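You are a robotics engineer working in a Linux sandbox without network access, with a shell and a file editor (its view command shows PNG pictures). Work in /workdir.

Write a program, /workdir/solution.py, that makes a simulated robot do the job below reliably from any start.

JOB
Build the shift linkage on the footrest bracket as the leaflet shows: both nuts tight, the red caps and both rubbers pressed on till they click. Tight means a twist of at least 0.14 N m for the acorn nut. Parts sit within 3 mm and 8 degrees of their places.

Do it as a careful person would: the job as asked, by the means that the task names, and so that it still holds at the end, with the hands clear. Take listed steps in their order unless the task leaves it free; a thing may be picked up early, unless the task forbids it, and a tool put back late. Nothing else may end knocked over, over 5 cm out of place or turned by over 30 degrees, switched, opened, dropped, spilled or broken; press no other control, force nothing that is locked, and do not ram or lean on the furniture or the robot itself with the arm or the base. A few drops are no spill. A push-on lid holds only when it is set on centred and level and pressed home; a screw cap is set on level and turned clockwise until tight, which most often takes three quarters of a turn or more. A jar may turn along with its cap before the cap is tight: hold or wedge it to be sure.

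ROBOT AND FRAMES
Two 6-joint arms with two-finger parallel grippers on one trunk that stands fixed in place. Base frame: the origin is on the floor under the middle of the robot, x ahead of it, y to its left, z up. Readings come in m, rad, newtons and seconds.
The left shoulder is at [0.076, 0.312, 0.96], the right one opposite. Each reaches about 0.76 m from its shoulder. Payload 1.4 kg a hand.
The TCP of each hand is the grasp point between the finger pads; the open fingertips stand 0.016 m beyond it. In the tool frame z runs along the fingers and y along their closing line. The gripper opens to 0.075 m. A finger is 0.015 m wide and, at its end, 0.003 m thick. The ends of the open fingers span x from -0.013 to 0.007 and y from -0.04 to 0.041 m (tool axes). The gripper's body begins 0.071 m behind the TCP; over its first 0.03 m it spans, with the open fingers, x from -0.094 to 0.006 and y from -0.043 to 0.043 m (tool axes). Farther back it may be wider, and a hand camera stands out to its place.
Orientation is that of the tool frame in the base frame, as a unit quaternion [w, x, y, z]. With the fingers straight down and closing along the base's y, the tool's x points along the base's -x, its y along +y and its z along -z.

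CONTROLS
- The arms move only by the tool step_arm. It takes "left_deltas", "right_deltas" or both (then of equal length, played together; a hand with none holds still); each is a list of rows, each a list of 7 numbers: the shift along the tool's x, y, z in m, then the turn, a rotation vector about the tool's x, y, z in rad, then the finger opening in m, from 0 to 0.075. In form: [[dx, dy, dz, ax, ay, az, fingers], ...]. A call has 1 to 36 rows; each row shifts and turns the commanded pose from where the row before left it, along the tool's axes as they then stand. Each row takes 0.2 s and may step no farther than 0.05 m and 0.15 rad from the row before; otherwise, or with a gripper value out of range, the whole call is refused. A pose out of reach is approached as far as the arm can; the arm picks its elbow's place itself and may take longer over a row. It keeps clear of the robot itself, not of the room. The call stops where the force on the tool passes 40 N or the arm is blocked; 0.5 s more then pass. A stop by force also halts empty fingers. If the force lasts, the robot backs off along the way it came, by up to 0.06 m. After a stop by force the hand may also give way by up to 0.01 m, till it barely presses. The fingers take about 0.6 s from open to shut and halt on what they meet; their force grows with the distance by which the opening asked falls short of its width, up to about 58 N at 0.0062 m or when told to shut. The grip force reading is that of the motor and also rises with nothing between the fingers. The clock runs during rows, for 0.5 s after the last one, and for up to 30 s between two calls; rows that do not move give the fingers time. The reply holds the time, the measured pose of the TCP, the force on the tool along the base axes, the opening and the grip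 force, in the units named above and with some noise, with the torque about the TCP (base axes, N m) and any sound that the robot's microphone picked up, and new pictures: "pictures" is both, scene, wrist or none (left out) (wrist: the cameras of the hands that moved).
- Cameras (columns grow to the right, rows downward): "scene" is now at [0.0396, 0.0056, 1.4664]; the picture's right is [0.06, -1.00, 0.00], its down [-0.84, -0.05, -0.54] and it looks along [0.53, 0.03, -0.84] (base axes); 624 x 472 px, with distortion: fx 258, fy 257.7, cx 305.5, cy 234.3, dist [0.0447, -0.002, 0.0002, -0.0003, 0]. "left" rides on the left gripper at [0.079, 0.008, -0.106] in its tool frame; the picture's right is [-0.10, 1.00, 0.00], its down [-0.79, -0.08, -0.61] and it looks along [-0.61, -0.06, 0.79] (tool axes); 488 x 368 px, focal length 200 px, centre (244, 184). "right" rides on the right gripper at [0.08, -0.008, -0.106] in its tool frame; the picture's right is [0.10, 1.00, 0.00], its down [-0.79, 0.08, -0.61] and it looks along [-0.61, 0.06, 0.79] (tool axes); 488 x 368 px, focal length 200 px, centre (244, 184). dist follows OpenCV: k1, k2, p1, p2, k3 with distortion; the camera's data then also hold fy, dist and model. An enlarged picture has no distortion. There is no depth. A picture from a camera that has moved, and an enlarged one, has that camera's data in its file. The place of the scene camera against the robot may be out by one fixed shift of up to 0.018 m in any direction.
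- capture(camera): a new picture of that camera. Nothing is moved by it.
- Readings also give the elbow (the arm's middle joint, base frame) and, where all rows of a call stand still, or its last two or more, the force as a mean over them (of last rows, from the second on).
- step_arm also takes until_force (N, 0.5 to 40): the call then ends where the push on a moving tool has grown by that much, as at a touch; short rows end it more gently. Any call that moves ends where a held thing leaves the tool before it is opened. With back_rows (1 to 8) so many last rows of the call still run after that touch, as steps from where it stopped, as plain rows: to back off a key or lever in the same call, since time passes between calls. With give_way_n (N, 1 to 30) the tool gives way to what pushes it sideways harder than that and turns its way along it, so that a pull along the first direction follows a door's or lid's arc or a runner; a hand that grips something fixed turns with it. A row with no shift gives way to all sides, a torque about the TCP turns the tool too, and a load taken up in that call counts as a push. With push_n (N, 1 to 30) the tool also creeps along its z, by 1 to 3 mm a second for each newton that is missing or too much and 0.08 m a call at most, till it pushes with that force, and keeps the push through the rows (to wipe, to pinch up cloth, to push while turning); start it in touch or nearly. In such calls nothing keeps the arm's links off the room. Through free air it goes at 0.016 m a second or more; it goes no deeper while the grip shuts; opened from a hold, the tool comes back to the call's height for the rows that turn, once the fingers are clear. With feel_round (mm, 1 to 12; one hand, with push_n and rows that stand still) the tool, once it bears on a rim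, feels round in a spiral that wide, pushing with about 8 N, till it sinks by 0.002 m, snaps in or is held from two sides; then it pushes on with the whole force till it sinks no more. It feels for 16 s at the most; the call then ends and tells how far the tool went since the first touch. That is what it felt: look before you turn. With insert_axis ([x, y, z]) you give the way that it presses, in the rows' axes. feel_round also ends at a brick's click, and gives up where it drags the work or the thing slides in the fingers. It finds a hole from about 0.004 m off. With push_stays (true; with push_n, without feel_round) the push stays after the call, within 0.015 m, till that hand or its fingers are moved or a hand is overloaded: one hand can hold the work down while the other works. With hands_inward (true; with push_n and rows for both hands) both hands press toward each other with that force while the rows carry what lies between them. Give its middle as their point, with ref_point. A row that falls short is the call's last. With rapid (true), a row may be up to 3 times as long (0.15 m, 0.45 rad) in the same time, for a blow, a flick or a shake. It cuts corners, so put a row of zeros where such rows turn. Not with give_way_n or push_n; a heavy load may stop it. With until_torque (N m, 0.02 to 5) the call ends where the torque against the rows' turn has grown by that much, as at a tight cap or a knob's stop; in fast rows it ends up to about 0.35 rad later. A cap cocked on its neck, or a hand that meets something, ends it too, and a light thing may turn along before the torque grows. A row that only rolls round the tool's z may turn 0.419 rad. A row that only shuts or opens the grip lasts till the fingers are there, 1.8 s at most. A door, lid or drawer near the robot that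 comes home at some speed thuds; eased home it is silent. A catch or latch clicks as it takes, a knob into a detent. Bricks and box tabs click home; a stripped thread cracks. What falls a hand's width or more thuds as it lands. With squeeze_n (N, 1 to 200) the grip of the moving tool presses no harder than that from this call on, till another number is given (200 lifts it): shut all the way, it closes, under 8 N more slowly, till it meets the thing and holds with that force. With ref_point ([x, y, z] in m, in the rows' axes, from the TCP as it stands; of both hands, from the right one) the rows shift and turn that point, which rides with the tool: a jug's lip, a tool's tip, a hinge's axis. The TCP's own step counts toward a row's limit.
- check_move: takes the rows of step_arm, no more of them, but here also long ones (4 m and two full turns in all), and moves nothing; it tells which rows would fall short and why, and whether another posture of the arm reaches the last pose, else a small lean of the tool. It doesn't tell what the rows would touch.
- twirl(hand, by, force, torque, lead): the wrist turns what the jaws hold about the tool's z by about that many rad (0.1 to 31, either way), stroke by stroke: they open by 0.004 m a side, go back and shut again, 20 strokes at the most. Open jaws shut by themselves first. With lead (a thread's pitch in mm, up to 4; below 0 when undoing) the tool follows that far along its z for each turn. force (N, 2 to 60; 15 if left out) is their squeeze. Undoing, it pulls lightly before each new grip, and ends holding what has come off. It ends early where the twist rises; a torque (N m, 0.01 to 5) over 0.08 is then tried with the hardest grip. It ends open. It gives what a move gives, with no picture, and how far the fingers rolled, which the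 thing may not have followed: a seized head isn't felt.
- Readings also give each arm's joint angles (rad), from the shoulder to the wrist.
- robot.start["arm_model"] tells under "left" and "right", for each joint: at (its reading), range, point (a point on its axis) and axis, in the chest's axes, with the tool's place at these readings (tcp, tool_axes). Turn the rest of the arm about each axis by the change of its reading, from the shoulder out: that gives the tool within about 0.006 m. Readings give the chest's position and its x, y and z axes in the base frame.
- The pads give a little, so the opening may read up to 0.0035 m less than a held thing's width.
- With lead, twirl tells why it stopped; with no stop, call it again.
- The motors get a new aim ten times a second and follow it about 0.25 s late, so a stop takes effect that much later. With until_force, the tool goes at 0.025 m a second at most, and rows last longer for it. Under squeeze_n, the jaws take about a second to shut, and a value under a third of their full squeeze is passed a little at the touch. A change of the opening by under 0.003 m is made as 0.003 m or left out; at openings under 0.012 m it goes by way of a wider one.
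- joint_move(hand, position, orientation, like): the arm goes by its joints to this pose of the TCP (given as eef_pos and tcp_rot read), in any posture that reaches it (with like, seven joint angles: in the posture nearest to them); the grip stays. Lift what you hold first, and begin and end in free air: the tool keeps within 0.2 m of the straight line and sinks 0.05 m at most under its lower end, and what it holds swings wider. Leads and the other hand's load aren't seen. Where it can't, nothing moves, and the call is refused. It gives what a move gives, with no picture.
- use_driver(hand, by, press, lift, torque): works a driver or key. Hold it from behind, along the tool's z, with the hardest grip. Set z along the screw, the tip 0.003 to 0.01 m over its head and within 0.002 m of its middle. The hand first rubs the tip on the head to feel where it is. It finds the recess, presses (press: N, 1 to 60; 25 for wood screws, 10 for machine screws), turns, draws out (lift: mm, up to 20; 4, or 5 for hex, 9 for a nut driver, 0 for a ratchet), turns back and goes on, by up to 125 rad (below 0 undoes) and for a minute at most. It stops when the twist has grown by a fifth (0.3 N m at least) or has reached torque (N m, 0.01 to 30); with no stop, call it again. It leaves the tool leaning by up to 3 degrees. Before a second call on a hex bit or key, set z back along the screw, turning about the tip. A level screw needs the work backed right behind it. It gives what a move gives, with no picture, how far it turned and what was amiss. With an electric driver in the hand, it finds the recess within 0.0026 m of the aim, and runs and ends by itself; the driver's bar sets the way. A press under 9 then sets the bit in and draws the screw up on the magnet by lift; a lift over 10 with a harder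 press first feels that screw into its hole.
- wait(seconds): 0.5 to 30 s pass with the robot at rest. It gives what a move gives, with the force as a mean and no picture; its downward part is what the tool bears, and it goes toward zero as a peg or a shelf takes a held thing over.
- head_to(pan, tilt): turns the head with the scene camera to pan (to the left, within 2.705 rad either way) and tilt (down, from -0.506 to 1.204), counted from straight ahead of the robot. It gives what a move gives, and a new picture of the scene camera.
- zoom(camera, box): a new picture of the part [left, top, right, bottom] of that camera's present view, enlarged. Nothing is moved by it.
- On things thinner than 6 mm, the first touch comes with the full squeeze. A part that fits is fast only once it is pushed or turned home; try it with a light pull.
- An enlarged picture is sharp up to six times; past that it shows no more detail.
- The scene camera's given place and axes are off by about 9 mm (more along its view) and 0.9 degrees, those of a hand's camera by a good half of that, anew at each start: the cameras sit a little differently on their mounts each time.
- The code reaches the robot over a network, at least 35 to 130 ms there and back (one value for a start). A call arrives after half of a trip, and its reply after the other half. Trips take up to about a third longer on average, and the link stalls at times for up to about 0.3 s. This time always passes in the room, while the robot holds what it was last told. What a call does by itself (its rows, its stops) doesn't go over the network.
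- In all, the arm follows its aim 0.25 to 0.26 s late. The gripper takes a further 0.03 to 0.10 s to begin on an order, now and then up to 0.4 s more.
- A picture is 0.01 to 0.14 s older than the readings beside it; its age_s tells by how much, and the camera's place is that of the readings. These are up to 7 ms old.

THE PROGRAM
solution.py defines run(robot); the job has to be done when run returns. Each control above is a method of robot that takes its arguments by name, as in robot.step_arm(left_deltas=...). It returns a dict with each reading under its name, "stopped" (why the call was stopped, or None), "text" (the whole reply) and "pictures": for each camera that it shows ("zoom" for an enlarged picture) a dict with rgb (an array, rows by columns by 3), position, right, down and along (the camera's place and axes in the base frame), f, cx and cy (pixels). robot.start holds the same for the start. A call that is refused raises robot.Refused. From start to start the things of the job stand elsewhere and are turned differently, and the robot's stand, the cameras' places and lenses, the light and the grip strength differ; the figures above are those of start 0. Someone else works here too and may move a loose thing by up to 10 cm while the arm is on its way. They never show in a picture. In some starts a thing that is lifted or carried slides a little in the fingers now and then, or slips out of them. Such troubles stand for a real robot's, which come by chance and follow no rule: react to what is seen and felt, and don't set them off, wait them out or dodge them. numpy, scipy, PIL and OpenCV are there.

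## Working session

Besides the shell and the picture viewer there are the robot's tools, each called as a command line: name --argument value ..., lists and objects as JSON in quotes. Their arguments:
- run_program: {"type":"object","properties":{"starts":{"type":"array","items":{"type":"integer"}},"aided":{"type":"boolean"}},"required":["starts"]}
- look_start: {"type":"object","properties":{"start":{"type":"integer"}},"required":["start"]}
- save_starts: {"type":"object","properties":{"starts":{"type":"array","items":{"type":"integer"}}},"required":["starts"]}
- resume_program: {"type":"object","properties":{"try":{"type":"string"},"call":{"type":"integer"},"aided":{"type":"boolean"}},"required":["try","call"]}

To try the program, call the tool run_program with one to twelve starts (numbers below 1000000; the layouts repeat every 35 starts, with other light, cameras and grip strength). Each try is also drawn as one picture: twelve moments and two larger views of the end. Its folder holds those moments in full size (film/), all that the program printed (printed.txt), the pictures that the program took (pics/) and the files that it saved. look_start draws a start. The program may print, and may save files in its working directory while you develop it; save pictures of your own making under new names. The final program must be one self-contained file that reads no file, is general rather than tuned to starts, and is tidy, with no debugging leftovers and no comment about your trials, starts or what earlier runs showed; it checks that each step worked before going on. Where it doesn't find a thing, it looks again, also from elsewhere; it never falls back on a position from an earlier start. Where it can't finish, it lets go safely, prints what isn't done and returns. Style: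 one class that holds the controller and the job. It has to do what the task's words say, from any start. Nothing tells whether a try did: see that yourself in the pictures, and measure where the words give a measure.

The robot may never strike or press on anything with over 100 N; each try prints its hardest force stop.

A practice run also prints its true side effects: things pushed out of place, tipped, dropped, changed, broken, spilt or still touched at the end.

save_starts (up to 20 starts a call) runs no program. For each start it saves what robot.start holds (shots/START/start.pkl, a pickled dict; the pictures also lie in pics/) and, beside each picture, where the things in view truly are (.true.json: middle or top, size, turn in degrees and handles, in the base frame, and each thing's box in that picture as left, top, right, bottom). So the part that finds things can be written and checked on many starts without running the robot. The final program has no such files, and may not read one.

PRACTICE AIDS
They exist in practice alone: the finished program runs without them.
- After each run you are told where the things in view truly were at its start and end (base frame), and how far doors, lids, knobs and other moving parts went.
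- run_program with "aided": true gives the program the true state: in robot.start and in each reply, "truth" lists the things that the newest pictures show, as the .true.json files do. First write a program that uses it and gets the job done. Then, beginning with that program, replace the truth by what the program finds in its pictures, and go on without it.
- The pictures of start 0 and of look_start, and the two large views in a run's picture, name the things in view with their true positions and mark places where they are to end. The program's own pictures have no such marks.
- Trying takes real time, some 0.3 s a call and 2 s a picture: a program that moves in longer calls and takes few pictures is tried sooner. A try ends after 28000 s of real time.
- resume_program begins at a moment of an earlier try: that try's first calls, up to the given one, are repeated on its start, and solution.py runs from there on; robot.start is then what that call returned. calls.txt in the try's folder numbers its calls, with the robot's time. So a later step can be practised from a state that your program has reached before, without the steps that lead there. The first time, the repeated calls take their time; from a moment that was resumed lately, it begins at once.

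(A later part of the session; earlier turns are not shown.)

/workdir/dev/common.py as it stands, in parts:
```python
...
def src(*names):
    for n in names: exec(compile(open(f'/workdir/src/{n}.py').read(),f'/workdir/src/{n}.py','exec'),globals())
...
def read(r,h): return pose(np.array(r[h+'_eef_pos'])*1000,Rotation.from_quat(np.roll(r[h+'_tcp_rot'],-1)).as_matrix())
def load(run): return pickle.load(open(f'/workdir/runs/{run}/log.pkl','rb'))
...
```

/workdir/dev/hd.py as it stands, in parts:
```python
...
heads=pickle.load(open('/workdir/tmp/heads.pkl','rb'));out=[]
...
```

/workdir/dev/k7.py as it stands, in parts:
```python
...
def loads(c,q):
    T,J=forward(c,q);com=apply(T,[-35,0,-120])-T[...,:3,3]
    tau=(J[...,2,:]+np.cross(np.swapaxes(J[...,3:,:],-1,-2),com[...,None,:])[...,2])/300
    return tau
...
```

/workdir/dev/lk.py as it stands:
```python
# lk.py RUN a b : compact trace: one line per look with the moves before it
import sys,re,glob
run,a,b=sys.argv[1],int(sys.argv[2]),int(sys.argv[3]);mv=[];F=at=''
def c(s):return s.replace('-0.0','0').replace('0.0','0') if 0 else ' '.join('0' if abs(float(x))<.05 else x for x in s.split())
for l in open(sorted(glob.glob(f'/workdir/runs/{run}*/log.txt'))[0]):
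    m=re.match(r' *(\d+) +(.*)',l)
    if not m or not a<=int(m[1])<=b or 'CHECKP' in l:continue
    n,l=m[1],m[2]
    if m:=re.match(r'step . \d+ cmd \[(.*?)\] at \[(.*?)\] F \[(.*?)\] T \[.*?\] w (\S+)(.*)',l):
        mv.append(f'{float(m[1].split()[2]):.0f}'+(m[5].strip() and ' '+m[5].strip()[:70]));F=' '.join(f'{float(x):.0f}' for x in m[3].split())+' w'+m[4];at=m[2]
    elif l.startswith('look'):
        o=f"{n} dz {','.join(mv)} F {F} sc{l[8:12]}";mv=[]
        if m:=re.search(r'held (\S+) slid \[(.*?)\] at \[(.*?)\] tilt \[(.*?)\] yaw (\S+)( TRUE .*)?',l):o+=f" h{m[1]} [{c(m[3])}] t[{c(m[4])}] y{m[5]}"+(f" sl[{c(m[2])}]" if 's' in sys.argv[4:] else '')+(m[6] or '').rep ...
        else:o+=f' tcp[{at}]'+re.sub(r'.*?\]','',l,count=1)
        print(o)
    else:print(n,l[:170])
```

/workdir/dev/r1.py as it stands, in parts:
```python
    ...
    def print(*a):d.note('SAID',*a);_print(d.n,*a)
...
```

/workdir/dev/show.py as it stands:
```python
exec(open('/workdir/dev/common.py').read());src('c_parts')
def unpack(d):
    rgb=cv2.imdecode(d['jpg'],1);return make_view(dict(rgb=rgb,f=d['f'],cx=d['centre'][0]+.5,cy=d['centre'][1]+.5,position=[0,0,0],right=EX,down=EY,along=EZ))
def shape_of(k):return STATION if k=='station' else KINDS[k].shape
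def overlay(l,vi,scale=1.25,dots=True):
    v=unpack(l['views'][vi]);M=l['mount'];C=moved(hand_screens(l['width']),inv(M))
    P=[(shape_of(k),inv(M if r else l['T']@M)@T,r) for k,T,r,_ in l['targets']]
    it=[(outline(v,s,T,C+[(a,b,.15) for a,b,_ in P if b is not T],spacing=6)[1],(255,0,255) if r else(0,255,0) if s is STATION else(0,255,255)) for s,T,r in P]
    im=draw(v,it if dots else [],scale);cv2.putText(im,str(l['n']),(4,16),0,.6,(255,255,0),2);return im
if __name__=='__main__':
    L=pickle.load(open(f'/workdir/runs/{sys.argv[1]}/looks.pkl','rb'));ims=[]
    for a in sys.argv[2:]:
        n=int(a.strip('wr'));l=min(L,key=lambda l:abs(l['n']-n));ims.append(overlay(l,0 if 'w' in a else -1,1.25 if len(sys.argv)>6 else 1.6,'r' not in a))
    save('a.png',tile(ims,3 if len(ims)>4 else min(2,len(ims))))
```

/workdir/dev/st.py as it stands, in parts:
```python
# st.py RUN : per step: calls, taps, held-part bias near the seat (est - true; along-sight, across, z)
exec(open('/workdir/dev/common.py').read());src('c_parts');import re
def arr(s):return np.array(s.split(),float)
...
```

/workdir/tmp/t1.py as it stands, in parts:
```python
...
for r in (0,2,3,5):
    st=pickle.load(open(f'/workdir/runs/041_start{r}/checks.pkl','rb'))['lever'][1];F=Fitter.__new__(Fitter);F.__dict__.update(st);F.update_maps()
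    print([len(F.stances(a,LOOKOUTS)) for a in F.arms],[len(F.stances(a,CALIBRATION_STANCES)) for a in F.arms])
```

```bash
cd /workdir; awk '$1>=875 && $1<=1020' runs/042_start6/log.txt | grep -v CHECKP | sed -e 's/until_torque.*20}/G/' -e 's/ T \[[^]]*\]//' -e 's/built.*//' | cut -c1-110 | awk 'NR<=25 || NR>=85'; awk '$1>=587 && $1<=690' runs/042_start6/log.txt | grep "look" | sed -e 's/built.*lv [-0-9.]*//' | cut -c1-190
```

```text
 875 step r 3 cmd [-10.0 -4.0 -21.2] at [-7.3 -99.4 80.3] F [1.5 0.7 -0.8] w 18.2/26   
 875 TAP 5 True
 876 step r 10 cmd [1.1 -2.3 -0.1] at [-6.7 -102.1 78.1] F [2.4 2.2 0.4] w 30.2/0   
 878     look sc 0.82/1368 d [0.3 -0.6 -0.3 -0.0 0.1 0.2] aim -2.1 
 879 step r 1 cmd [-0.7 -0.3 3.3] at [-7.0 -101.9 83.3] F [-0.5 -1.3 0.0] w 30.2/0   
 880 step r 1 cmd [-0.3 -0.8 -1.5] at [-8.1 -102.1 80.8] F [-3.0 -1.4 -0.3] w 30.2/0   
 881 step r 10 cmd [2.4 3.1 0.1] at [-7.5 -99.7 82.9] F [-5.2 -3.1 -0.1] w 16.8/16 {'G  
 882 step r 10 cmd [1.3 -2.2 -0.1] at [-6.5 -103.3 80.2] F [-3.8 -1.8 0.2] w 29.8/0   
 883 step r 10 cmd [0.0 3.4 -0.0] at [-7.3 -99.8 83.4] F [4.4 1.2 -0.1] w 16.7/16 {'G  
 884 step r 10 cmd [1.2 -1.9 -0.1] at [-10.3 -100.4 80.2] F [-3.8 -2.6 -0.3] w 29.7/0   
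 885 step r 1 cmd [1.8 -1.7 0.2] at [-6.9 -101.9 84.9] F [-4.4 -1.7 0.1] w 29.7/0   
 886 step r 1 cmd [-0.5 -0.8 -4.4] at [-7.9 -100.6 81.4] F [-4.0 -1.9 -0.5] w 29.7/0   
 887 step r 1 cmd [0.2 -1.7 -0.6] at [-8.1 -101.9 79.5] F [0.7 0.7 0.2] w 29.7/0   
 888 step r 10 cmd [2.2 2.9 -0.3] at [-8.7 -101.0 77.5] F [2.8 0.1 0.7] w 18.3/16 {'G  
 889 step r 10 cmd [3.1 -1.4 -0.1] at [-5.8 -103.6 76.3] F [-2.6 -1.7 -0.4] w 30.4/0   
 890 step r 1 cmd [-1.1 0.3 4.0] at [-7.5 -103.4 80.1] F [0.6 0.9 0.2] w 30.4/0   
 891 step r 10 cmd [1.2 3.9 0.1] at [-6.7 -101.3 83.1] F [3.2 1.8 1.0] w 16.8/16 {'G  
 892 step r 10 cmd [1.4 -0.1 -0.1] at [-6.3 -100.2 82.6] F [-1.4 -0.6 -0.2] w 29.8/0   
 894     look sc 0.82/1426 d [0.5 -0.7 0.5 -0.0 0.2 0.2] aim -0.5 
 895 step r 1 cmd [-1.2 -1.5 -3.1] at [-7.6 -102.1 79.6] F [-2.6 -1.3 0.2] w 29.8/0   
 896 step r 10 cmd [1.7 2.8 -0.1] at [-8.3 -99.9 77.6] F [-1.5 -0.7 0.2] w 18.3/16 {'G  
 897 step r 10 cmd [2.1 -2.3 -0.1] at [-7.3 -101.6 79.0] F [0.2 0.2 -0.3] w 30.4/0   
 898 step r 10 cmd [1.4 2.3 -0.0] at [-8.9 -98.9 76.7] F [-3.2 -1.4 0.5] w 18.3/17 {'G  
 899 step r 10 cmd [2.4 -3.5 -0.1] at [-8.7 -103.6 76.0] F [-2.3 -0.8 -0.8] w 30.4/0   
 900 step r 1 cmd [0.8 0.3 3.5] at [-7.2 -102.3 83.0] F [-1.3 -0.9 -0.6] w 30.4/0   
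 964 step r 10 cmd [-0.0 3.2 0.0] at [-7.7 -101.1 76.2] F [0.8 -0.6 -0.6] w 18.3/16 {'G  
 965 step r 10 cmd [2.0 -0.8 -0.1] at [-8.2 -101.9 76.3] F [-2.0 -0.7 -0.6] w 30.2/0   
 966 step r 10 cmd [2.4 2.8 -0.0] at [-9.1 -100.2 72.4] F [1.5 0.3 0.5] w 18.3/16 {'G  
 967 step r 10 cmd [2.9 -2.4 -0.1] at [-7.1 -101.0 74.5] F [-1.0 -0.3 0.7] w 30.4/0   
 968 step r 1 cmd [-0.3 -1.4 0.5] at [-8.0 -102.2 76.7] F [-1.3 -0.3 -0.2] w 30.4/0   
 969 step r 10 cmd [2.0 3.1 -0.1] at [-7.9 -99.5 77.0] F [-3.8 -2.7 -0.1] w 16.8/16 {'G  
 970 step r 10 cmd [1.4 -2.5 -0.1] at [-8.2 -102.2 74.5] F [-1.1 -1.2 0.5] w 29.8/0   
 972     look sc 0.82/1384 d [0.5 -0.8 0.5 0.0 0.1 0.2] aim -2.5 
 973 step r 10 cmd [1.1 3.6 0.0] at [-9.3 -99.2 75.1] F [-4.7 -3.2 -0.3] w 18.3/16 {'G  
 974 step r 10 cmd [2.6 -3.3 -0.1] at [-8.2 -103.3 76.9] F [-3.6 -2.3 -0.5] w 30.2/0   
 975 step r 1 cmd [0.5 0.1 -1.3] at [-9.2 -102.1 75.7] F [-2.0 -0.7 0.4] w 30.2/0   
 976 step r 10 cmd [3.3 3.4 -0.2] at [-8.7 -100.6 72.4] F [-2.9 -2.1 0.3] w 18.3/16 {'G  
 977 step r 10 cmd [2.7 -1.8 -0.1] at [-5.9 -101.8 71.3] F [1.4 1.3 0.9] w 30.4/0   
 978 step r 1 cmd [-1.0 -0.9 3.3] at [-6.8 -102.3 73.7] F [1.7 0.6 0.0] w 30.4/0   
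 979 step r 10 cmd [1.1 2.5 0.1] at [-7.0 -101.3 75.0] F [5.1 2.7 0.0] w 18.3/16 {'G  
 980 step r 10 cmd [1.4 -0.3 -0.1] at [-6.1 -100.7 77.4] F [-4.1 -3.2 0.8] w 30.2/0   
 981 step r 1 cmd [-1.0 -1.7 -3.1] at [-6.0 -101.0 77.7] F [0.5 0.6 -0.3] w 30.2/0   
 982 step r 1 cmd [-1.1 -1.5 -3.3] at [-9.3 -103.2 70.2] F [1.8 0.3 0.0] w 30.2/0   
 983 step r 1 cmd [1.2 0.1 4.1] at [-7.5 -102.5 75.8] F [-0.7 -0.3 0.4] w 30.2/0   
 984 step r 10 cmd [1.5 3.0 -0.0] at [-7.4 -99.1 76.6] F [0.1 -0.6 0.5] w 16.8/16 {'G  
 985 step r 10 cmd [0.8 -2.6 -0.1] at [-8.0 -102.9 72.1] F [1.7 0.5 -0.3] w 29.8/0   
 987     look sc 0.69/1358 d [-0.5 -0.9 0.2 -0.1 0.0 0.1] aim -4.5 
 988 step r 1 cmd [0.6 0.4 1.1] at [-8.0 -102.8 77.5] F [-1.6 -1.1 0.2] w 29.8/0   
 989 step r 1 cmd [0.3 -0.3 -3.5] at [-7.6 -102.4 75.8] F [-0.4 -0.5 0.1] w 29.8/0   
 990 step r 1 cmd [0.0 -0.5 -1.1] at [-6.6 -103.7 73.9] F [-4.8 -2.1 0.7] w 29.8/0   
 991 step r 10 cmd [-0.1 3.6 -0.2] at [-7.9 -100.3 73.3] F [2.7 1.0 2.2] w 18.3/16 {'G  
 992 step r 10 cmd [1.8 -1.7 -0.1] at [-9.1 -102.8 69.2] F [-1.1 -0.7 0.2] w 30.4/0   
 993 step r 1 cmd [1.0 -0.2 4.6] at [-7.4 -102.2 76.3] F [-1.1 -0.9 -0.8] w 30.4/0   
 994 step r 1 cmd [-0.1 -0.6 -1.6] at [-7.5 -102.3 76.5] F [-2.1 -0.6 0.5] w 30.4/0   
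 995 step r 1 cmd [-0.0 -0.5 -1.7] at [-6.8 -102.9 75.1] F [1.1 0.9 -0.6] w 30.4/0   
 996 step r 10 cmd [0.4 3.0 -0.1] at [-7.9 -101.3 71.1] F [-5.4 -1.3 0.7] w 18.3/17 {'G  
 997 step r 10 cmd [2.3 -0.7 -0.1] at [-7.1 -102.6 73.3] F [-2.9 -1.5 0.2] w 30.4/0   
 998 step r 10 cmd [0.9 2.9 0.0] at [-7.5 -101.3 72.8] F [-4.4 -2.7 0.6] w 18.3/16 {'G  
 999 step r 10 cmd [1.9 -0.5 -0.1] at [-7.1 -102.2 73.2] F [0.8 -0.5 0.1] w 30.2/0   
1000 step r 10 cmd [1.4 2.5 -0.0] at [-7.7 -100.1 72.5] F [1.3 0.8 0.3] w 18.3/17 {'G  
1001 step r 10 cmd [1.5 -1.8 -0.1] at [-5.9 -101.6 72.7] F [1.9 1.0 -0.1] w 30.4/0   
1003     look sc 0.82/1378 d [0.3 -0.9 -0.2 -0.0 0.0 0.1] aim 0.2 
1004 step r 1 cmd [-1.2 -0.5 0.4] at [-6.8 -103.1 73.2] F [-0.5 -0.2 0.2] w 30.4/0   
1005 step r 10 cmd [0.2 3.3 -0.0] at [-7.3 -99.9 73.1] F [0.2 -0.2 -0.1] w 18.1/16 {'G  
1006 step r 10 cmd [1.0 -1.8 -0.1] at [-9.9 -101.2 71.0] F [-3.7 -1.8 -1.1] w 30.1/0   
1007 step r 1 cmd [1.6 -1.2 1.2] at [-7.8 -100.9 76.8] F [-4.0 -2.0 1.2] w 30.1/0   
1008 step r 1 cmd [0.1 -1.5 -3.9] at [-7.2 -101.7 75.3] F [0.7 0.4 0.1] w 30.1/0   
1009 step r 1 cmd [-0.2 -1.0 -1.6] at [-8.4 -102.8 71.9] F [-5.1 -2.4 -0.6] w 30.1/0   
1010 step r 10 cmd [2.3 3.6 -0.2] at [-9.7 -100.7 67.0] F [0.1 -0.3 2.2] w 18.6/16 {'G  
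1011 step r 10 cmd [3.6 -2.1 -0.1] at [-7.2 -104.5 65.3] F [-1.9 -0.1 -0.6] w 29.5/0   
1012 step r 1 cmd [-0.2 0.9 7.4] at [-7.8 -104.3 72.1] F [-1.7 -0.2 -0.6] w 29.5/0   
1013 step r 10 cmd [0.8 4.8 0.1] at [-9.7 -98.9 75.5] F [4.0 1.5 0.3] w 16.7/16 {'G  
1014 step r 10 cmd [2.7 -3.9 -0.1] at [-8.3 -104.9 73.7] F [-3.6 -0.6 -0.3] w 29.7/0   
1015 step r 10 cmd [0.8 5.7 0.0] at [-12.3 -94.3 79.2] F [-3.9 -2.6 0.8] w 0.0/18 {'G  
1015 SAID shaft nut: the nut has slipped out of the fingers
1016 step r 32 cmd [-319.5 -422.2 168.9] at [-291.9 -531.3 253.4] F [0.7 -0.7 0.4] w 0.0/18   
 590     look sc 0.64/430 d [-1.1 0.4 -6.7 -0.4 1.5 -0.4] aim 0.0  nut 0.49 at [-58.5 -346.5 -4.1] 3.9
 593     look sc 0.62/432 d [-0.8 -0.8 -1.0 -0.1 0.2 -0.2] aim -1.8  nut 0.43 at [-58.6 -346.2 -4.2] 1.8
 596     look sc 0.62/431 d [0.3 -0.2 -0.5 -0.1 -0.0 0.0] aim -2.9  nut 0.46 at [-58.0 -346.3 -4.2] 3.7
 599     look sc 0.61/430 d [0.0 -0.1 -0.2 -0.0 0.0 -0.1] aim -4.4  nut 0.45 at [-58.8 -346.3 -4.2] 4.0
 603     look sc 0.53/427 d [-0.3 -1.6 -2.1 -0.1 0.3 -0.2] aim 0.4  nut 0.45 at [-59.2 -345.6 -4.2] 9.8
 606     look sc 0.45/431 d [0.3 1.2 -0.0 0.1 0.2 0.1] aim -2.5  nut 0.40 at [-59.9 -346.3 -4.2] 0.0
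 610     look sc 0.57/419 d [-0.8 -0.1 -3.0 -0.2 0.1 -0.3] aim -4.2  nut 0.43 at [-61.7 -345.2 -4.2] 1.1
 613     look sc 0.58/423 d [-0.0 0.3 -0.2 -0.0 0.0 -0.1] aim -4.2  nut 0.41 at [-60.8 -346.0 -4.2] 1.8
 618     look sc 0.57/412 d [-0.0 -1.7 -0.9 -0.1 0.2 -0.2] aim 1.0  nut 0.46 at [-60.2 -345.6 -4.3] 8.9
 625     look sc 0.56/403 d [-0.2 -2.7 -3.4 -0.3 0.8 -0.7] aim 0.4  nut 0.33 at [-65.5 -343.4 -4.2] 4.6
 633     look sc 0.60/420 d [1.1 -2.4 -0.5 -0.1 0.2 -0.8] aim -4.7  nut 0.32 at [-64.0 -344.9 -4.2] -2.1
 636     look sc 0.57/409 d [-0.0 -1.6 -1.2 0.0 -0.1 -0.2] aim -4.6  nut 0.42 at [-60.3 -345.5 -4.2] 9.2
 651     look sc 0.72/405 d [-0.1 2.5 1.6 0.2 -0.3 -0.2] aim 0.0  nut 0.61 at [-56.9 -352.2 -4.2] -21.5
 655     look sc 0.66/413 d [0.1 0.0 0.1 0.1 -0.2 -0.2] aim -2.0  nut 0.59 at [-57.1 -352.1 -4.3] -24.0
 658     look sc 0.58/407 d [0.5 -0.4 0.7 0.1 0.1 0.2] aim -3.9  nut 0.64 at [-57.0 -354.0 -4.4] -20.8
 661     look sc 0.67/403 d [-0.2 1.0 -0.1 0.1 -0.1 -0.1] aim -4.0  nut 0.67 at [-56.7 -352.2 -4.5] -20.8
 665     look sc 0.45/417 d [-0.4 -1.2 0.5 0.0 -0.4 -0.3] aim 0.4  nut 0.45 at [-57.5 -352.9 -4.5] -22.7
 668     look sc 0.53/410 d [-0.2 0.6 -0.1 0.1 -0.2 -0.0] aim -0.7  nut 0.63 at [-57.4 -352.3 -4.6] -20.9
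 672     look sc 0.59/418 d [0.2 -0.1 0.0 0.0 -0.1 -0.1] aim -0.8  nut 0.61 at [-57.2 -352.4 -4.7] -21.9
 676     look sc 0.50/420 d [-0.5 0.0 -0.1 0.0 -0.1 -0.1] aim -0.1  nut 0.63 at [-57.7 -352.5 -4.7] -21.7
 679     look sc 0.53/416 d [0.0 -0.2 -0.1 0.0 -0.0 0.1] aim -1.1  nut 0.62 at [-58.3 -352.6 -4.7] -21.3
 682     look sc 0.60/406 d [-0.0 0.2 -0.4 0.0 -0.0 0.1] aim -7.7  held 0.48 slid [0.3 0.1 0.4 0.2 1.1 0.2] at [-61.0 -352.0 12.7] tilt [1.2 -1.1] yaw -21.8 TRUE [-59.0 -352.0 24.0] t1 y39.0
 685     look sc 0.76/1524 d [0.7 -0.2 2.5 0.0 -0.0 -0.0] aim 0.0  held 0.74 slid [-0.1 -0.2 -0.0 0.2 0.1 0.5] at [-2.3 -102.7 85.4] tilt [-1.0 0.1] yaw 89.6 TRUE [-1.0 -101.0 91.0] t1 y150.
 689     look sc 0.84/1390 d [-0.1 -0.3 -0.8 0.2 -0.1 0.3] aim 1.9  held 0.72 slid [-1.3 -0.2 1.7 0.9 -5.5 -0.6] at [-4.7 -100.2 56.8] tilt [-5.6 -2.4] yaw 91.2 TRUE [-5.0 -100.0 65.0] t6 y1
```

```bash
cd /workdir; OMP_NUM_THREADS=1 python3 dev/show.py 042_start6 590 590r 618 651 651r 679; grep -n "SURVEY" runs/042_start6/log.txt | cut -c1-200 | sed -n '1p;6,9p'; python3 - <<'E'
import pickle,numpy as np
H=pickle.load(open('/workdir/runs/042_start6/heads.pkl','rb'))
for h in H:
    if 570<h['n']<730:print(h['n'],[(np.round(np.array(t['centre'])*1000-h['S']).tolist(),t['yaw']) for t in h['things'] if 'nut' in t['name']])
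E
```

```text
5:  20 SURVEY rod 1.02 was 1.17 cap 1.82 cap 1.70 bus 1.88 lev 1.57 peg 1.73 t0.04 arm 1.56 toe 1.61 t0.28 nut 1.54 nut 1.54
251: 344 SURVEY rod 1.06 cap 1.82 cap 1.70 peg 1.74 t0.09 toe 1.61 t0.58 nut 1.55 nut 1.52
470: 587 SURVEY rod 1.07 cap 1.84 cap 1.67 peg 1.74 t0.08 toe 1.62 t0.59 nut 1.49
516: 648 SURVEY rod 1.05 cap 1.84 cap 1.67 peg 1.75 t0.08 toe 1.63 t0.57 nut 1.34
569: 720 SURVEY rod 1.05 cap 1.83 cap 1.71 peg 1.73 t0.06 toe 1.61 t0.53 nut 1.53
587 [([-5.0, 40.0, 54.0], 35.0), ([-54.0, -347.0, 5.0], -27.0), ([-29.0, -460.0, 8.0], -90.0)]
648 [([-5.0, 40.0, 54.0], 35.0), ([-55.0, -352.0, 5.0], -52.0), ([-29.0, -460.0, 8.0], -90.0)]
720 [([-5.0, 40.0, 54.0], 35.0), ([-51.0, -353.0, 5.0], -40.0), ([-29.0, -460.0, 8.0], -90.0)]
```

View /workdir/tmp/a.png

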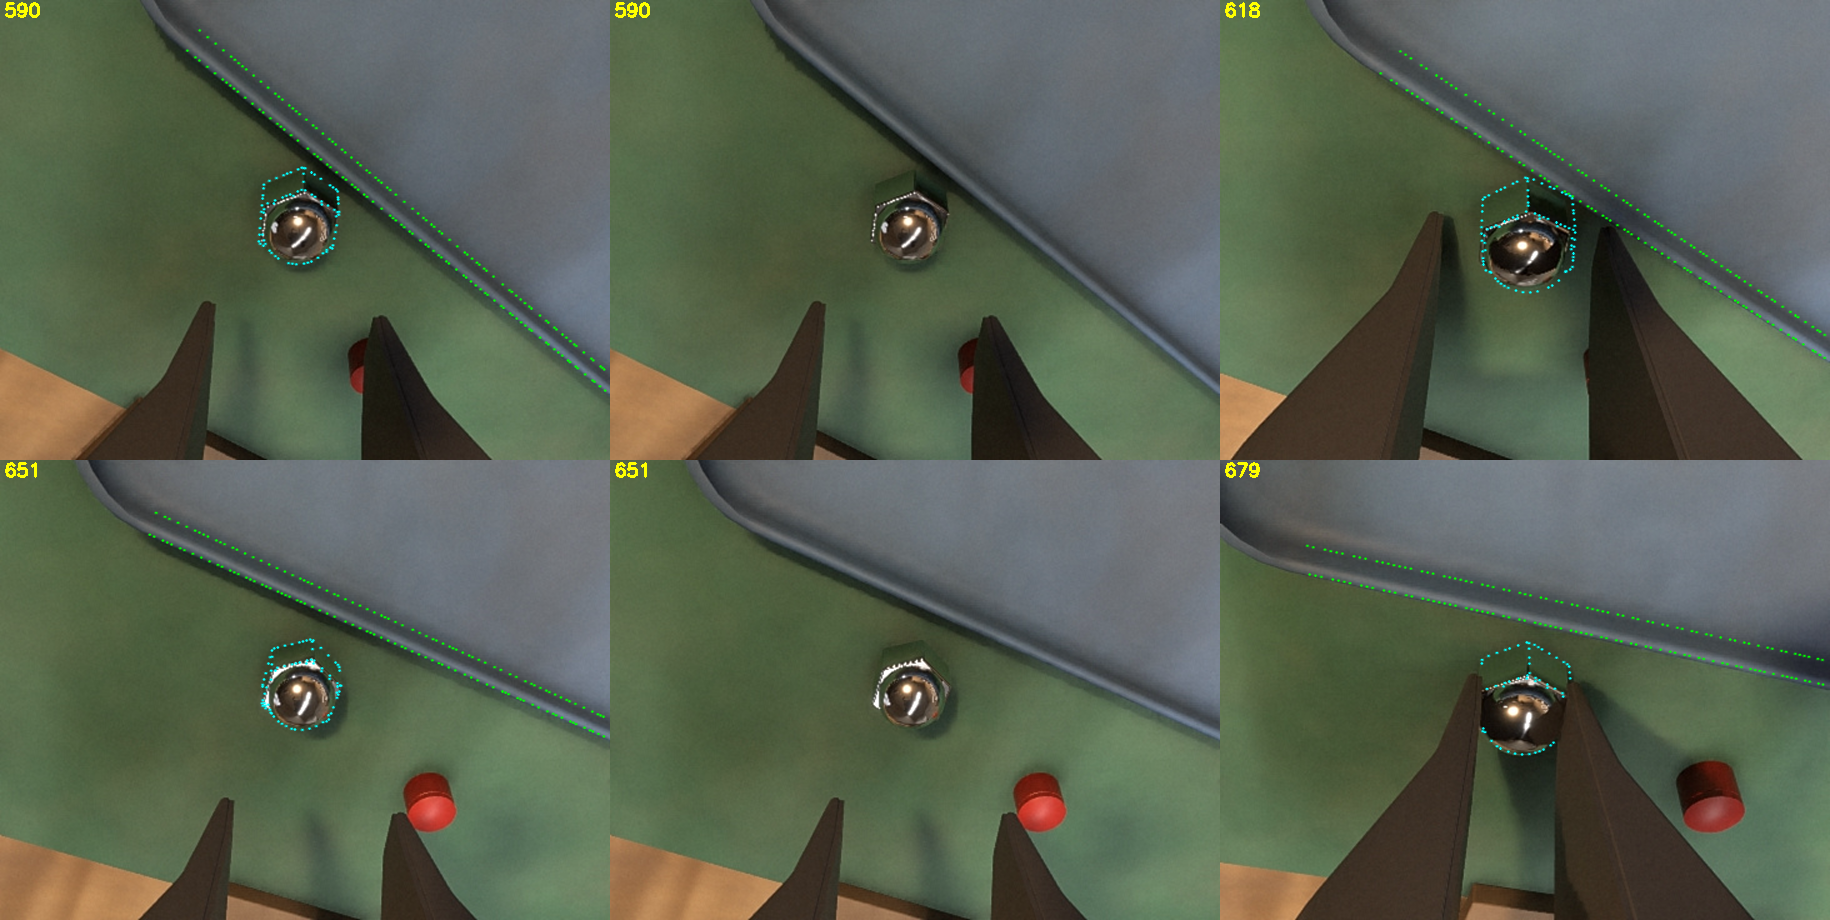

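```bash
cd /workdir; python3 dev/lk.py 042_start6 720 876 s | sed -e 's/built.*lv [-0-9.]*//' | cut -c1-200; awk '$1>=606 && $1<=640' runs/042_start6/log.txt | grep step | sed -e 's/ T \[[^]]*\]//' | cut -c1-110
```

```text
720 SURVEY rod 1.05 cap 1.83 cap 1.71 peg 1.73 t0.06 toe 1.61 t0.53 nut 1.53
720 TRUTH lev[10.0 30.0 54.0]t0 was[-5.0 40.0 43.0]t0 arm[-23.0 -100.0 42.0]t0 nut[-5.0 40.0 54.0]t0
720 PICK nut right cost 0.79 direct from [-52.5 -353.9 -2.8] z [0.6 -1.6 -9.8] x [-3.3 9.3 -1.7] place z [1.2 1.2 -9.8] x [-7.0 -7.0 -1.7] open 34
723 dz -168 F -0 0 0 w34.2/0 sc0.72 tcp[-53.2 -353.4 70.7] aim 0.0  nut 0.59 at [-53.9 -351.7 -2.9] -9.2
726 dz -22 F -0 0 -0 w34.2/0 sc0.67 tcp[-53.8 -351.1 50.4] aim 0.6  nut 0.54 at [-53.9 -351.9 -3.0] -10.5
729 dz -21 F -0 0 1 w34.2/0 sc0.63 tcp[-53.0 -351.4 28.8] aim -0.2  nut 0.56 at [-54.5 -351.7 -3.1] -13.9
732 dz 1 F -4 0 0 w34.2/0 sc0.59 tcp[-56.6 -350.0 27.4] aim -2.0  nut 0.56 at [-54.3 -351.5 -3.2] -10.3
735 dz 1 F -2 -0 1 w34.2/0 sc0.63 tcp[-56.4 -351.4 27.7] aim -3.0  nut 0.53 at [-54.1 -351.6 -3.3] -7.8
738 dz 1 F -2 -0 -0 w34.2/0 sc0.62 tcp[-56.0 -351.8 27.7] aim -4.1  nut 0.49 at [-55.1 -351.9 -3.4] -15.9
742 dz -8,-4 F -0 0 1 w34.2/0 sc0.51 tcp[-55.2 -350.2 18.5] aim -0.5  nut 0.58 at [-54.9 -351.6 -3.5] -10.4
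746 dz 0,1 F -1 -0 -0 w34.2/0 sc0.53 tcp[-55.1 -350.4 18.8] aim -1.8  nut 0.58 at [-54.2 -352.4 -3.7] -13.2
750 dz -0,0 F -1 0 -0 w34.2/0 sc0.55 tcp[-54.0 -350.3 19.4] aim -1.5  nut 0.61 at [-54.3 -352.3 -3.8] -12.8
753 dz -0 F -1 0 -0 w34.2/0 sc0.53 tcp[-54.5 -350.7 19.4] aim -1.2  nut 0.57 at [-54.5 -352.5 -4.0] -9.1
756 dz 0 {'squeeze_n': 30} F -2 0 -0 w18.2/27 sc0.53 tcp[-53.8 -350.6 19.1] aim -1.7  nut 0.47 at [-53.5 -352.0 -4.1] -5.2
759 dz 25 F 0 0 -1 w18.2/26 sc0.67 h0.66 [-56.8 -351.9 14.9] t[0.7 0.4] y-12.7 sl[-0.3 -0.2 -0.4 0 -0.3 0] T [-54 -353 24] t1 y48
759 PLACE shaft nut
762 dz 56 F -5 -2 -1 w18.2/26 sc0.83 h0.66 [-1.0 -105.4 80.3] t[-0.3 0.3] y104.4 sl[-0.2 -0.2 -0.4 0.1 0 0.3] T [1 -104 87] t1 y165
770 dz -21,1,1,1,1,1 F 5 1 -1 w18.2/26 sc0.83 h0.75 [-6.0 -101.5 56.6] t[0.2 0.5] y104.6 sl[-0.2 -0.2 -0.4 0.1 0 0.3] T [-5 -100 63] t0 y165
778 dz 2,4,-6,-0,-4,-2 F -2 -1 -1 w18.2/26 sc0.84 h0.76 [-5.0 -99.3 58.9] t[-0.2 -0.5] y104.7 sl[-0.2 -0.2 -0.4 0.1 0 0.3] T [-4 -98 66] t1 y165
781 dz -2 F -0 0 1 w18.2/27 sc0.83 h0.73 [-5.1 -99.4 57.9] t[-0.2 -0.4] y104.7 sl[-0.2 -0.2 -0.4 0.1 0 0.3] T [-4 -98 65] t1 y165
784 dz -2 F -4 -2 1 w18.2/26 sc0.84 h0.72 [-5.1 -99.4 57.9] t[-0.2 -0.4] y104.7 sl[-0.2 -0.2 -0.4 0.1 0 0.3] T [-4 -98 65] t1 y165
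787 dz -4 F -4 -2 -0 w18.2/26 sc0.83 h0.71 [-5.0 -99.4 57.9] t[0.2 -0.2] y104.7 sl[-0.2 -0.2 -0.4 0.1 0 0.3] T [-4 -98 65] t1 y165
790 dz -4 F 0 0 3 w18.2/26 sc0.83 h0.74 [-5.0 -99.4 57.9] t[0.1 -0.3] y104.7 sl[-0.2 -0.2 -0.4 0.1 0 0.3] T [-4 -98 65] t1 y165
790 TAP 4 False
794 dz 12,3 F -2 -2 -1 w18.3/27 sc0.84 h0.61 [-5.6 -101.1 56.8] t[-0.8 -0.9] y104.5 sl[0 0.1 1.1 0.1 -1.7 0.5] T [-5 -100 64] t7 y166
797 dz 2 F 2 1 -0 w18.3/27 sc0.83 h0.60 [-5.6 -101.1 57.6] t[-0.4 -0.4] y104.5 sl[0 0.1 1.1 0.1 -1.7 0.5] T [-5 -100 65] t6 y166
802 dz 1,-3,-1 F 3 1 0 w18.3/27 sc0.82 h0.58 [-4.1 -99.3 59.1] t[-0.3 -0.1] y104.6 sl[0 0.1 1.1 0.1 -1.7 0.5] T [-3 -98 67] t6 y166
805 dz -2 F 2 0 1 w18.3/27 sc0.81 h0.59 [-4.6 -99.6 57.4] t[-0.2 0] y104.6 sl[0 0.1 1.1 0.1 -1.7 0.5] T [-4 -99 65] t6 y166
808 dz -2 F 1 1 2 w18.3/26 sc0.82 h0.58 [-4.7 -99.6 57.4] t[-0.2 0] y104.6 sl[0 0.1 1.1 0.1 -1.7 0.5] T [-4 -99 65] t6 y166
811 dz -2 F 2 0 3 w18.3/26 sc0.83 h0.59 [-4.7 -99.6 57.4] t[-0.4 -0.1] y104.6 sl[0 0.1 1.1 0.1 -1.7 0.5] T [-4 -99 65] t6 y166
814 dz -4 F 1 1 3 w18.3/27 sc0.83 h0.60 [-4.7 -99.7 57.4] t[-0.4 -0.1] y104.6 sl[0 0.1 1.1 0.1 -1.7 0.5] T [-4 -99 65] t6 y166
817 dz -4 F -3 -2 3 w18.3/26 sc0.82 h0.59 [-4.7 -99.7 57.4] t[-0.1 0.1] y104.6 sl[0 0.1 1.1 0.1 -1.7 0.5] T [-4 -99 65] t6 y166
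820 dz -4 F -4 -2 4 w18.3/27 sc0.82 h0.59 [-4.7 -99.7 57.3] t[-0.2 0.1] y104.6 sl[0 0.1 1.1 0.1 -1.7 0.5] T [-4 -99 65] t5 y166
823 dz -4 F 3 0 6 w18.2/27 sc0.81 h0.59 [-4.8 -99.7 57.4] t[-0.1 0.1] y104.6 sl[0 0.1 1.1 0.1 -1.7 0.5] T [-4 -99 65] t5 y166
826 dz -4 F 1 1 6 w18.2/26 sc0.82 h0.60 [-4.8 -99.7 57.4] t[-0.1 0.1] y104.6 sl[0 0.1 1.1 0.1 -1.7 0.5] T [-4 -99 65] t5 y166
826 TAP 7 False
830 dz 25,4 F -3 -2 -1 w18.1/26 sc0.83 h0.63 [-5.4 -100.5 55.8] t[-0.3 -0.2] y104.6 sl[-0.2 -0.1 1.8 -0.1 -2.2 0.6] T [-5 -100 64] t5 y165
836 dz 4,-1,-2,-1 F 0 -0 0 w18.1/26 sc0.80 h0.67 [-4.1 -98.3 57.6] t[1.4 1.6] y103.6 sl[-1.6 0.3 5.2 0.4 0.2 1.7] T [-5 -99 69] t5 y165
844 dz 1,6,6,-8,-4,2 F 3 2 0 w18.1/26 sc0.84 h0.71 [-6.7 -97.7 57.4] t[0.4 0] y104.1 sl[-1.6 0.3 5.2 0.4 0.2 1.7] T [-8 -99 68] t1 y165
850 dz 1,1,1,1 F 4 2 -0 w18.1/26 sc0.84 h0.68 [-6.0 -100.4 58.7] t[0.1 -0.1] y104.1 sl[-1.6 0.3 5.2 0.4 0.2 1.7] T [-7 -102 69] t1 y165
853 dz -2 F -2 -0 0 w18.1/26 sc0.84 h0.65 [-5.3 -100.4 59.5] t[0 -0.1] y104.1 sl[-1.6 0.3 5.2 0.4 0.2 1.7] T [-7 -102 70] t1 y165
856 dz -2 F 0 -1 -1 w18.1/26 sc0.84 h0.64 [-3.8 -99.6 60.1] t[-0.3 -0.3] y104.1 sl[-1.6 0.3 5.2 0.4 0.2 1.7] T [-5 -101 71] t1 y165
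859 dz -4 F 4 2 -0 w18.1/26 sc0.85 h0.67 [-4.4 -100.2 56.7] t[0 0] y104.1 sl[-1.6 0.3 5.2 0.4 0.2 1.7] T [-6 -102 67] t1 y165
862 dz -4 F 4 2 2 w18.1/26 sc0.84 h0.59 [-5.4 -101.1 53.9] t[0.2 0.1] y104.1 sl[-1.6 0.3 5.2 0.4 0.2 1.7] T [-7 -103 65] t1 y165
865 dz -4 F -2 -1 -0 w18.1/26 sc0.84 h0.61 [-5.4 -101.2 53.9] t[0.1 0.1] y104.1 sl[-1.6 0.3 5.2 0.4 0.2 1.7] T [-7 -103 65] t1 y165
868 dz -4 F -0 0 3 w18.1/26 sc0.84 h0.60 [-5.4 -101.2 53.9] t[0.3 0.1] y104.1 sl[-1.6 0.3 5.2 0.4 0.2 1.7] T [-7 -103 65] t1 y165
871 dz -4 F 1 2 5 w18.1/26 sc0.84 h0.63 [-5.4 -101.2 53.9] t[0.1 0.1] y104.1 sl[-1.6 0.3 5.2 0.4 0.2 1.7] T [-7 -103 65] t1 y165
875 TAP 5 True
 607 step r 2 cmd [-0.0 -0.5 1.9] at [-59.8 -342.1 24.3] F [0.4 -0.6 -1.0] w 33.9/0   
 608 step r 1 cmd [-0.3 -3.2 1.2] at [-60.1 -343.7 25.5] F [1.1 0.4 -0.8] w 33.9/0   
 611 step r 1 cmd [-0.9 -0.2 3.6] at [-60.9 -344.6 26.4] F [0.8 0.0 0.3] w 33.9/0   
 614 step r 2 cmd [-0.2 -0.7 -10.0] at [-62.2 -345.2 20.9] F [-1.4 0.1 -0.3] w 33.9/0   
 615 step r 1 cmd [0.5 -0.0 -4.7] at [-61.2 -345.2 17.5] F [-0.9 -0.4 0.5] w 33.9/0   
 616 step r 1 cmd [-0.1 0.0 -0.9] at [-60.7 -345.4 16.7] F [-1.8 -0.4 1.0] w 33.9/0   
 619 step r 2 cmd [-0.3 1.6 0.1] at [-61.2 -347.7 16.1] F [-0.5 -0.2 -0.5] w 33.9/0   
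 620 step r 1 cmd [0.2 1.9 -0.0] at [-61.1 -347.2 16.1] F [-0.2 -1.2 1.2] w 33.7/0   
 621 step r 1 cmd [0.2 1.6 -0.1] at [-61.0 -346.6 16.3] F [0.1 -0.4 -0.4] w 33.7/0   
 622 step r 1 cmd [0.1 1.2 -0.1] at [-61.0 -346.6 16.2] F [-0.6 -0.9 0.8] w 33.7/0   
 623 step r 1 cmd [0.1 1.2 -0.1] at [-60.9 -346.3 16.6] F [-1.7 -1.7 -0.8] w 33.7/0   
 626 step r 1 cmd [-4.6 6.8 1.7] at [-62.3 -346.8 13.9] F [-0.4 -1.5 2.2] w 33.7/0   
 627 step r 1 cmd [-3.9 4.3 1.3] at [-63.0 -346.0 14.5] F [1.3 -2.7 -0.5] w 33.7/0   
 628 step r 1 cmd [-3.1 3.7 1.1] at [-63.6 -345.5 15.8] F [2.7 -3.9 -1.4] w 33.7/0   
 629 step r 1 cmd [-1.6 3.0 0.3] at [-64.3 -345.2 15.6] F [1.7 -4.0 -0.8] w 33.7/0   
 630 step r 1 cmd [-1.2 1.8 0.3] at [-65.2 -345.0 16.2] F [-0.7 -4.8 -1.5] w 33.7/0   
 631 step r 1 cmd [-0.6 1.6 -0.1] at [-65.1 -344.8 16.6] F [-0.4 -4.6 -1.2] w 33.7/0   
 634 step r 1 cmd [0.0 3.2 -0.1] at [-65.8 -344.9 17.0] F [-0.7 -4.0 -1.0] w 33.7/0   
 637 step r 3 cmd [0.0 0.0 0.0] at [-69.4 -337.9 17.5] F [0.1 -4.9 0.6] w 0.0/41 {'squeeze_n': 30}  
 638 step r 2 cmd [0.0 0.0 0.0] at [-80.2 -345.4 17.7] F [-0.3 -5.6 1.4] w 33.7/0   
 639 step r 10 cmd [2.2 2.5 43.9] at [-77.9 -320.3 60.7] F [0.1 -0.6 0.2] w 34.0/0   
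 640 step r 18 cmd [-117.8 -258.0 183.9] at [-289.3 -531.5 252.7] F [0.4 0.1 0.5] w 34.0/0   
```

```bash
cd /workdir; cat dev/common.py; cat tmp/t1.py; cat > tmp/t2.py <<'E'
exec(open('/workdir/dev/common.py').read());src('i_ctrl');import re
for d in sorted(glob.glob('/workdir/runs/04[12]*/checks.pkl')):
    C=pickle.load(open(d,'rb'));L=open(d.replace('checks.pkl','log.txt')).read().split('\n');o=[]
    for i,l in enumerate(L):
        if 'TAP' in l:
            n=int(l.split()[0]);k=max(int(x) for x in C if x.isdigit() and int(x)<=n);st=C[str(k)][1]
            if isinstance(st,bytes):st=pickle.loads(st)
            for a in st['arms']:
                if a.held:o.append(f"{a.held.kind[:3]}{a.q[2]:.2f}{'+' if 'True' in l else '-'}")
    print(d.split('/')[-2][4:],' '.join(o))
E
OMP_NUM_THREADS=1 python3 tmp/t2.py
```

```text
import sys,pickle,glob,os,time,warnings
import numpy as np
np.set_printoptions(suppress=True,precision=2,linewidth=200)
def src(*names):
    for n in names: exec(compile(open(f'/workdir/src/{n}.py').read(),f'/workdir/src/{n}.py','exec'),globals())
def save(fn,im): cv2.imwrite('/workdir/tmp/'+fn,im[...,::-1])
def tile(ims,cols):
    h=max(i.shape[0] for i in ims);w=max(i.shape[1] for i in ims);rows=-(-len(ims)//cols)
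    M=np.zeros((h*rows,w*cols,3),np.uint8)
    for k,i in enumerate(ims):M[k//cols*h:k//cols*h+i.shape[0],k%cols*w:k%cols*w+i.shape[1]]=i
    return M
def draw(v,items,scale=1.5):
    im=cv2.resize(v.rgb,None,fx=scale,fy=scale,interpolation=cv2.INTER_CUBIC)
    for u,col in items:
        for p in u: cv2.circle(im,tuple(np.round(((p+.5)*scale-.5)*16).astype(int)),11,col,-1,cv2.LINE_AA,4)
    return im
def read(r,h): return pose(np.array(r[h+'_eef_pos'])*1000,Rotation.from_quat(np.roll(r[h+'_tcp_rot'],-1)).as_matrix())
def load(run): return pickle.load(open(f'/workdir/runs/{run}/log.pkl','rb'))
src('a_geom','b_shape','d_vision')
def plot(*ys,title='',size=(700,150)):
    im=np.full((size[1],size[0],3),255,np.uint8);lo=min(np.nanmin(y) for y in ys);hi=max(np.nanmax(y) for y in ys)+1e-9
    Y=lambda y:size[1]-8-(y-lo)/(hi-lo)*(size[1]-16)
    if lo<0<hi:cv2.line(im,(0,int(Y(0))),(size[0],int(Y(0))),(200,200,200))
    for y,c in zip(ys,[(0,0,220),(230,0,0),(0,150,0),(0,0,0),(200,120,0),(160,0,160)]):
        P=np.c_[np.linspace(45,size[0]-4,len(y)),Y(np.nan_to_num(np.array(y,float)))].round().astype(np.int32);cv2.polylines(im,[P],False,c,1,cv2.LINE_AA)
        for p in P:cv2.circle(im,tuple(p),1,c,-1)
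    for t,o in((f'{hi:.2f}',(0,12)),(f'{lo:.2f}',(0,size[1]-4)),(title,(0,size[1]//2))):cv2.putText(im,t,o,0,.4,(0,0,0),1,cv2.LINE_AA)
    im[-1]=0;return im

def station_of(r):
    for t in r['truth']:
        if t['name']=='washer rest':return np.array(t['centre'])*1000-[-75,255,7]
        if t['name']=='shift rod':return np.array(t['centre'])*1000-[120,-10,20]
exec(open('/workdir/dev/show.py').read().split("if __name__")[0]);src('e_find','f_arm','g_plan','h_steps','i_ctrl')
for r in (0,2,3,5):
    st=pickle.load(open(f'/workdir/runs/041_start{r}/checks.pkl','rb'))['lever'][1];F=Fitter.__new__(Fitter);F.__dict__.update(st);F.update_maps()
    print([len(F.stances(a,LOOKOUTS)) for a in F.arms],[len(F.stances(a,CALIBRATION_STANCES)) for a in F.arms])
start0 
start2 
start3 
start5 
start10 bus1.38+ lev1.87+ lev1.88+ was1.49+ arm1.03+ arm1.05+ nut1.49+ nut0.61+ rod1.70+ rod1.71+ cap0.86+ cap1.45+ peg1.18+ toe1.24+
start11 bus1.62+ lev1.20+ lev1.23+ was1.70+ arm1.62+ arm1.65+ nut1.19- nut1.14+ nut1.12+ rod1.82+ rod1.82+ cap2.15- cap2.18+ cap1.24+ peg0.95+ toe0.80+
start2 bus1.36+ lev1.89+ lev1.90+ was1.52+ arm1.07+ arm1.10+ nut1.02+ nut1.02+ rod1.73+ rod1.73+ cap2.14- cap2.15+ cap1.09+ peg1.21+ toe1.12+
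start4 bus0.94+ lev1.60+ lev1.62+ was1.09+ arm0.93+ arm0.98+ nut0.64+ nut0.81- nut0.75+ rod1.80+ rod1.73- rod1.66+
start5 bus1.74+ lev1.38+ lev1.41+ was1.50+ arm1.18+ arm1.19+ nut1.30+ nut1.18+ rod1.80+ rod1.80+ cap2.23+ cap1.13+ peg1.09- peg1.10+ toe0.82- toe0.95- toe0.96- toe0.95+
start6 bus0.99+ lev1.34+ lev1.34+ was0.97+ arm1.19+ arm1.21+ nut0.72+ nut0.73- nut0.60- nut0.77+
start8 bus1.09+ lev1.55+ lev1.58+ was1.12+ arm1.16+ arm1.18+ nut1.01+ nut1.03- nut0.97+ rod1.76+ rod1.74+ cap1.92+ cap1.11+ peg1.08+ peg2.12+ toe0.77+
start9 bus1.11+ lev1.44+ lev1.45+ was0.92+
```

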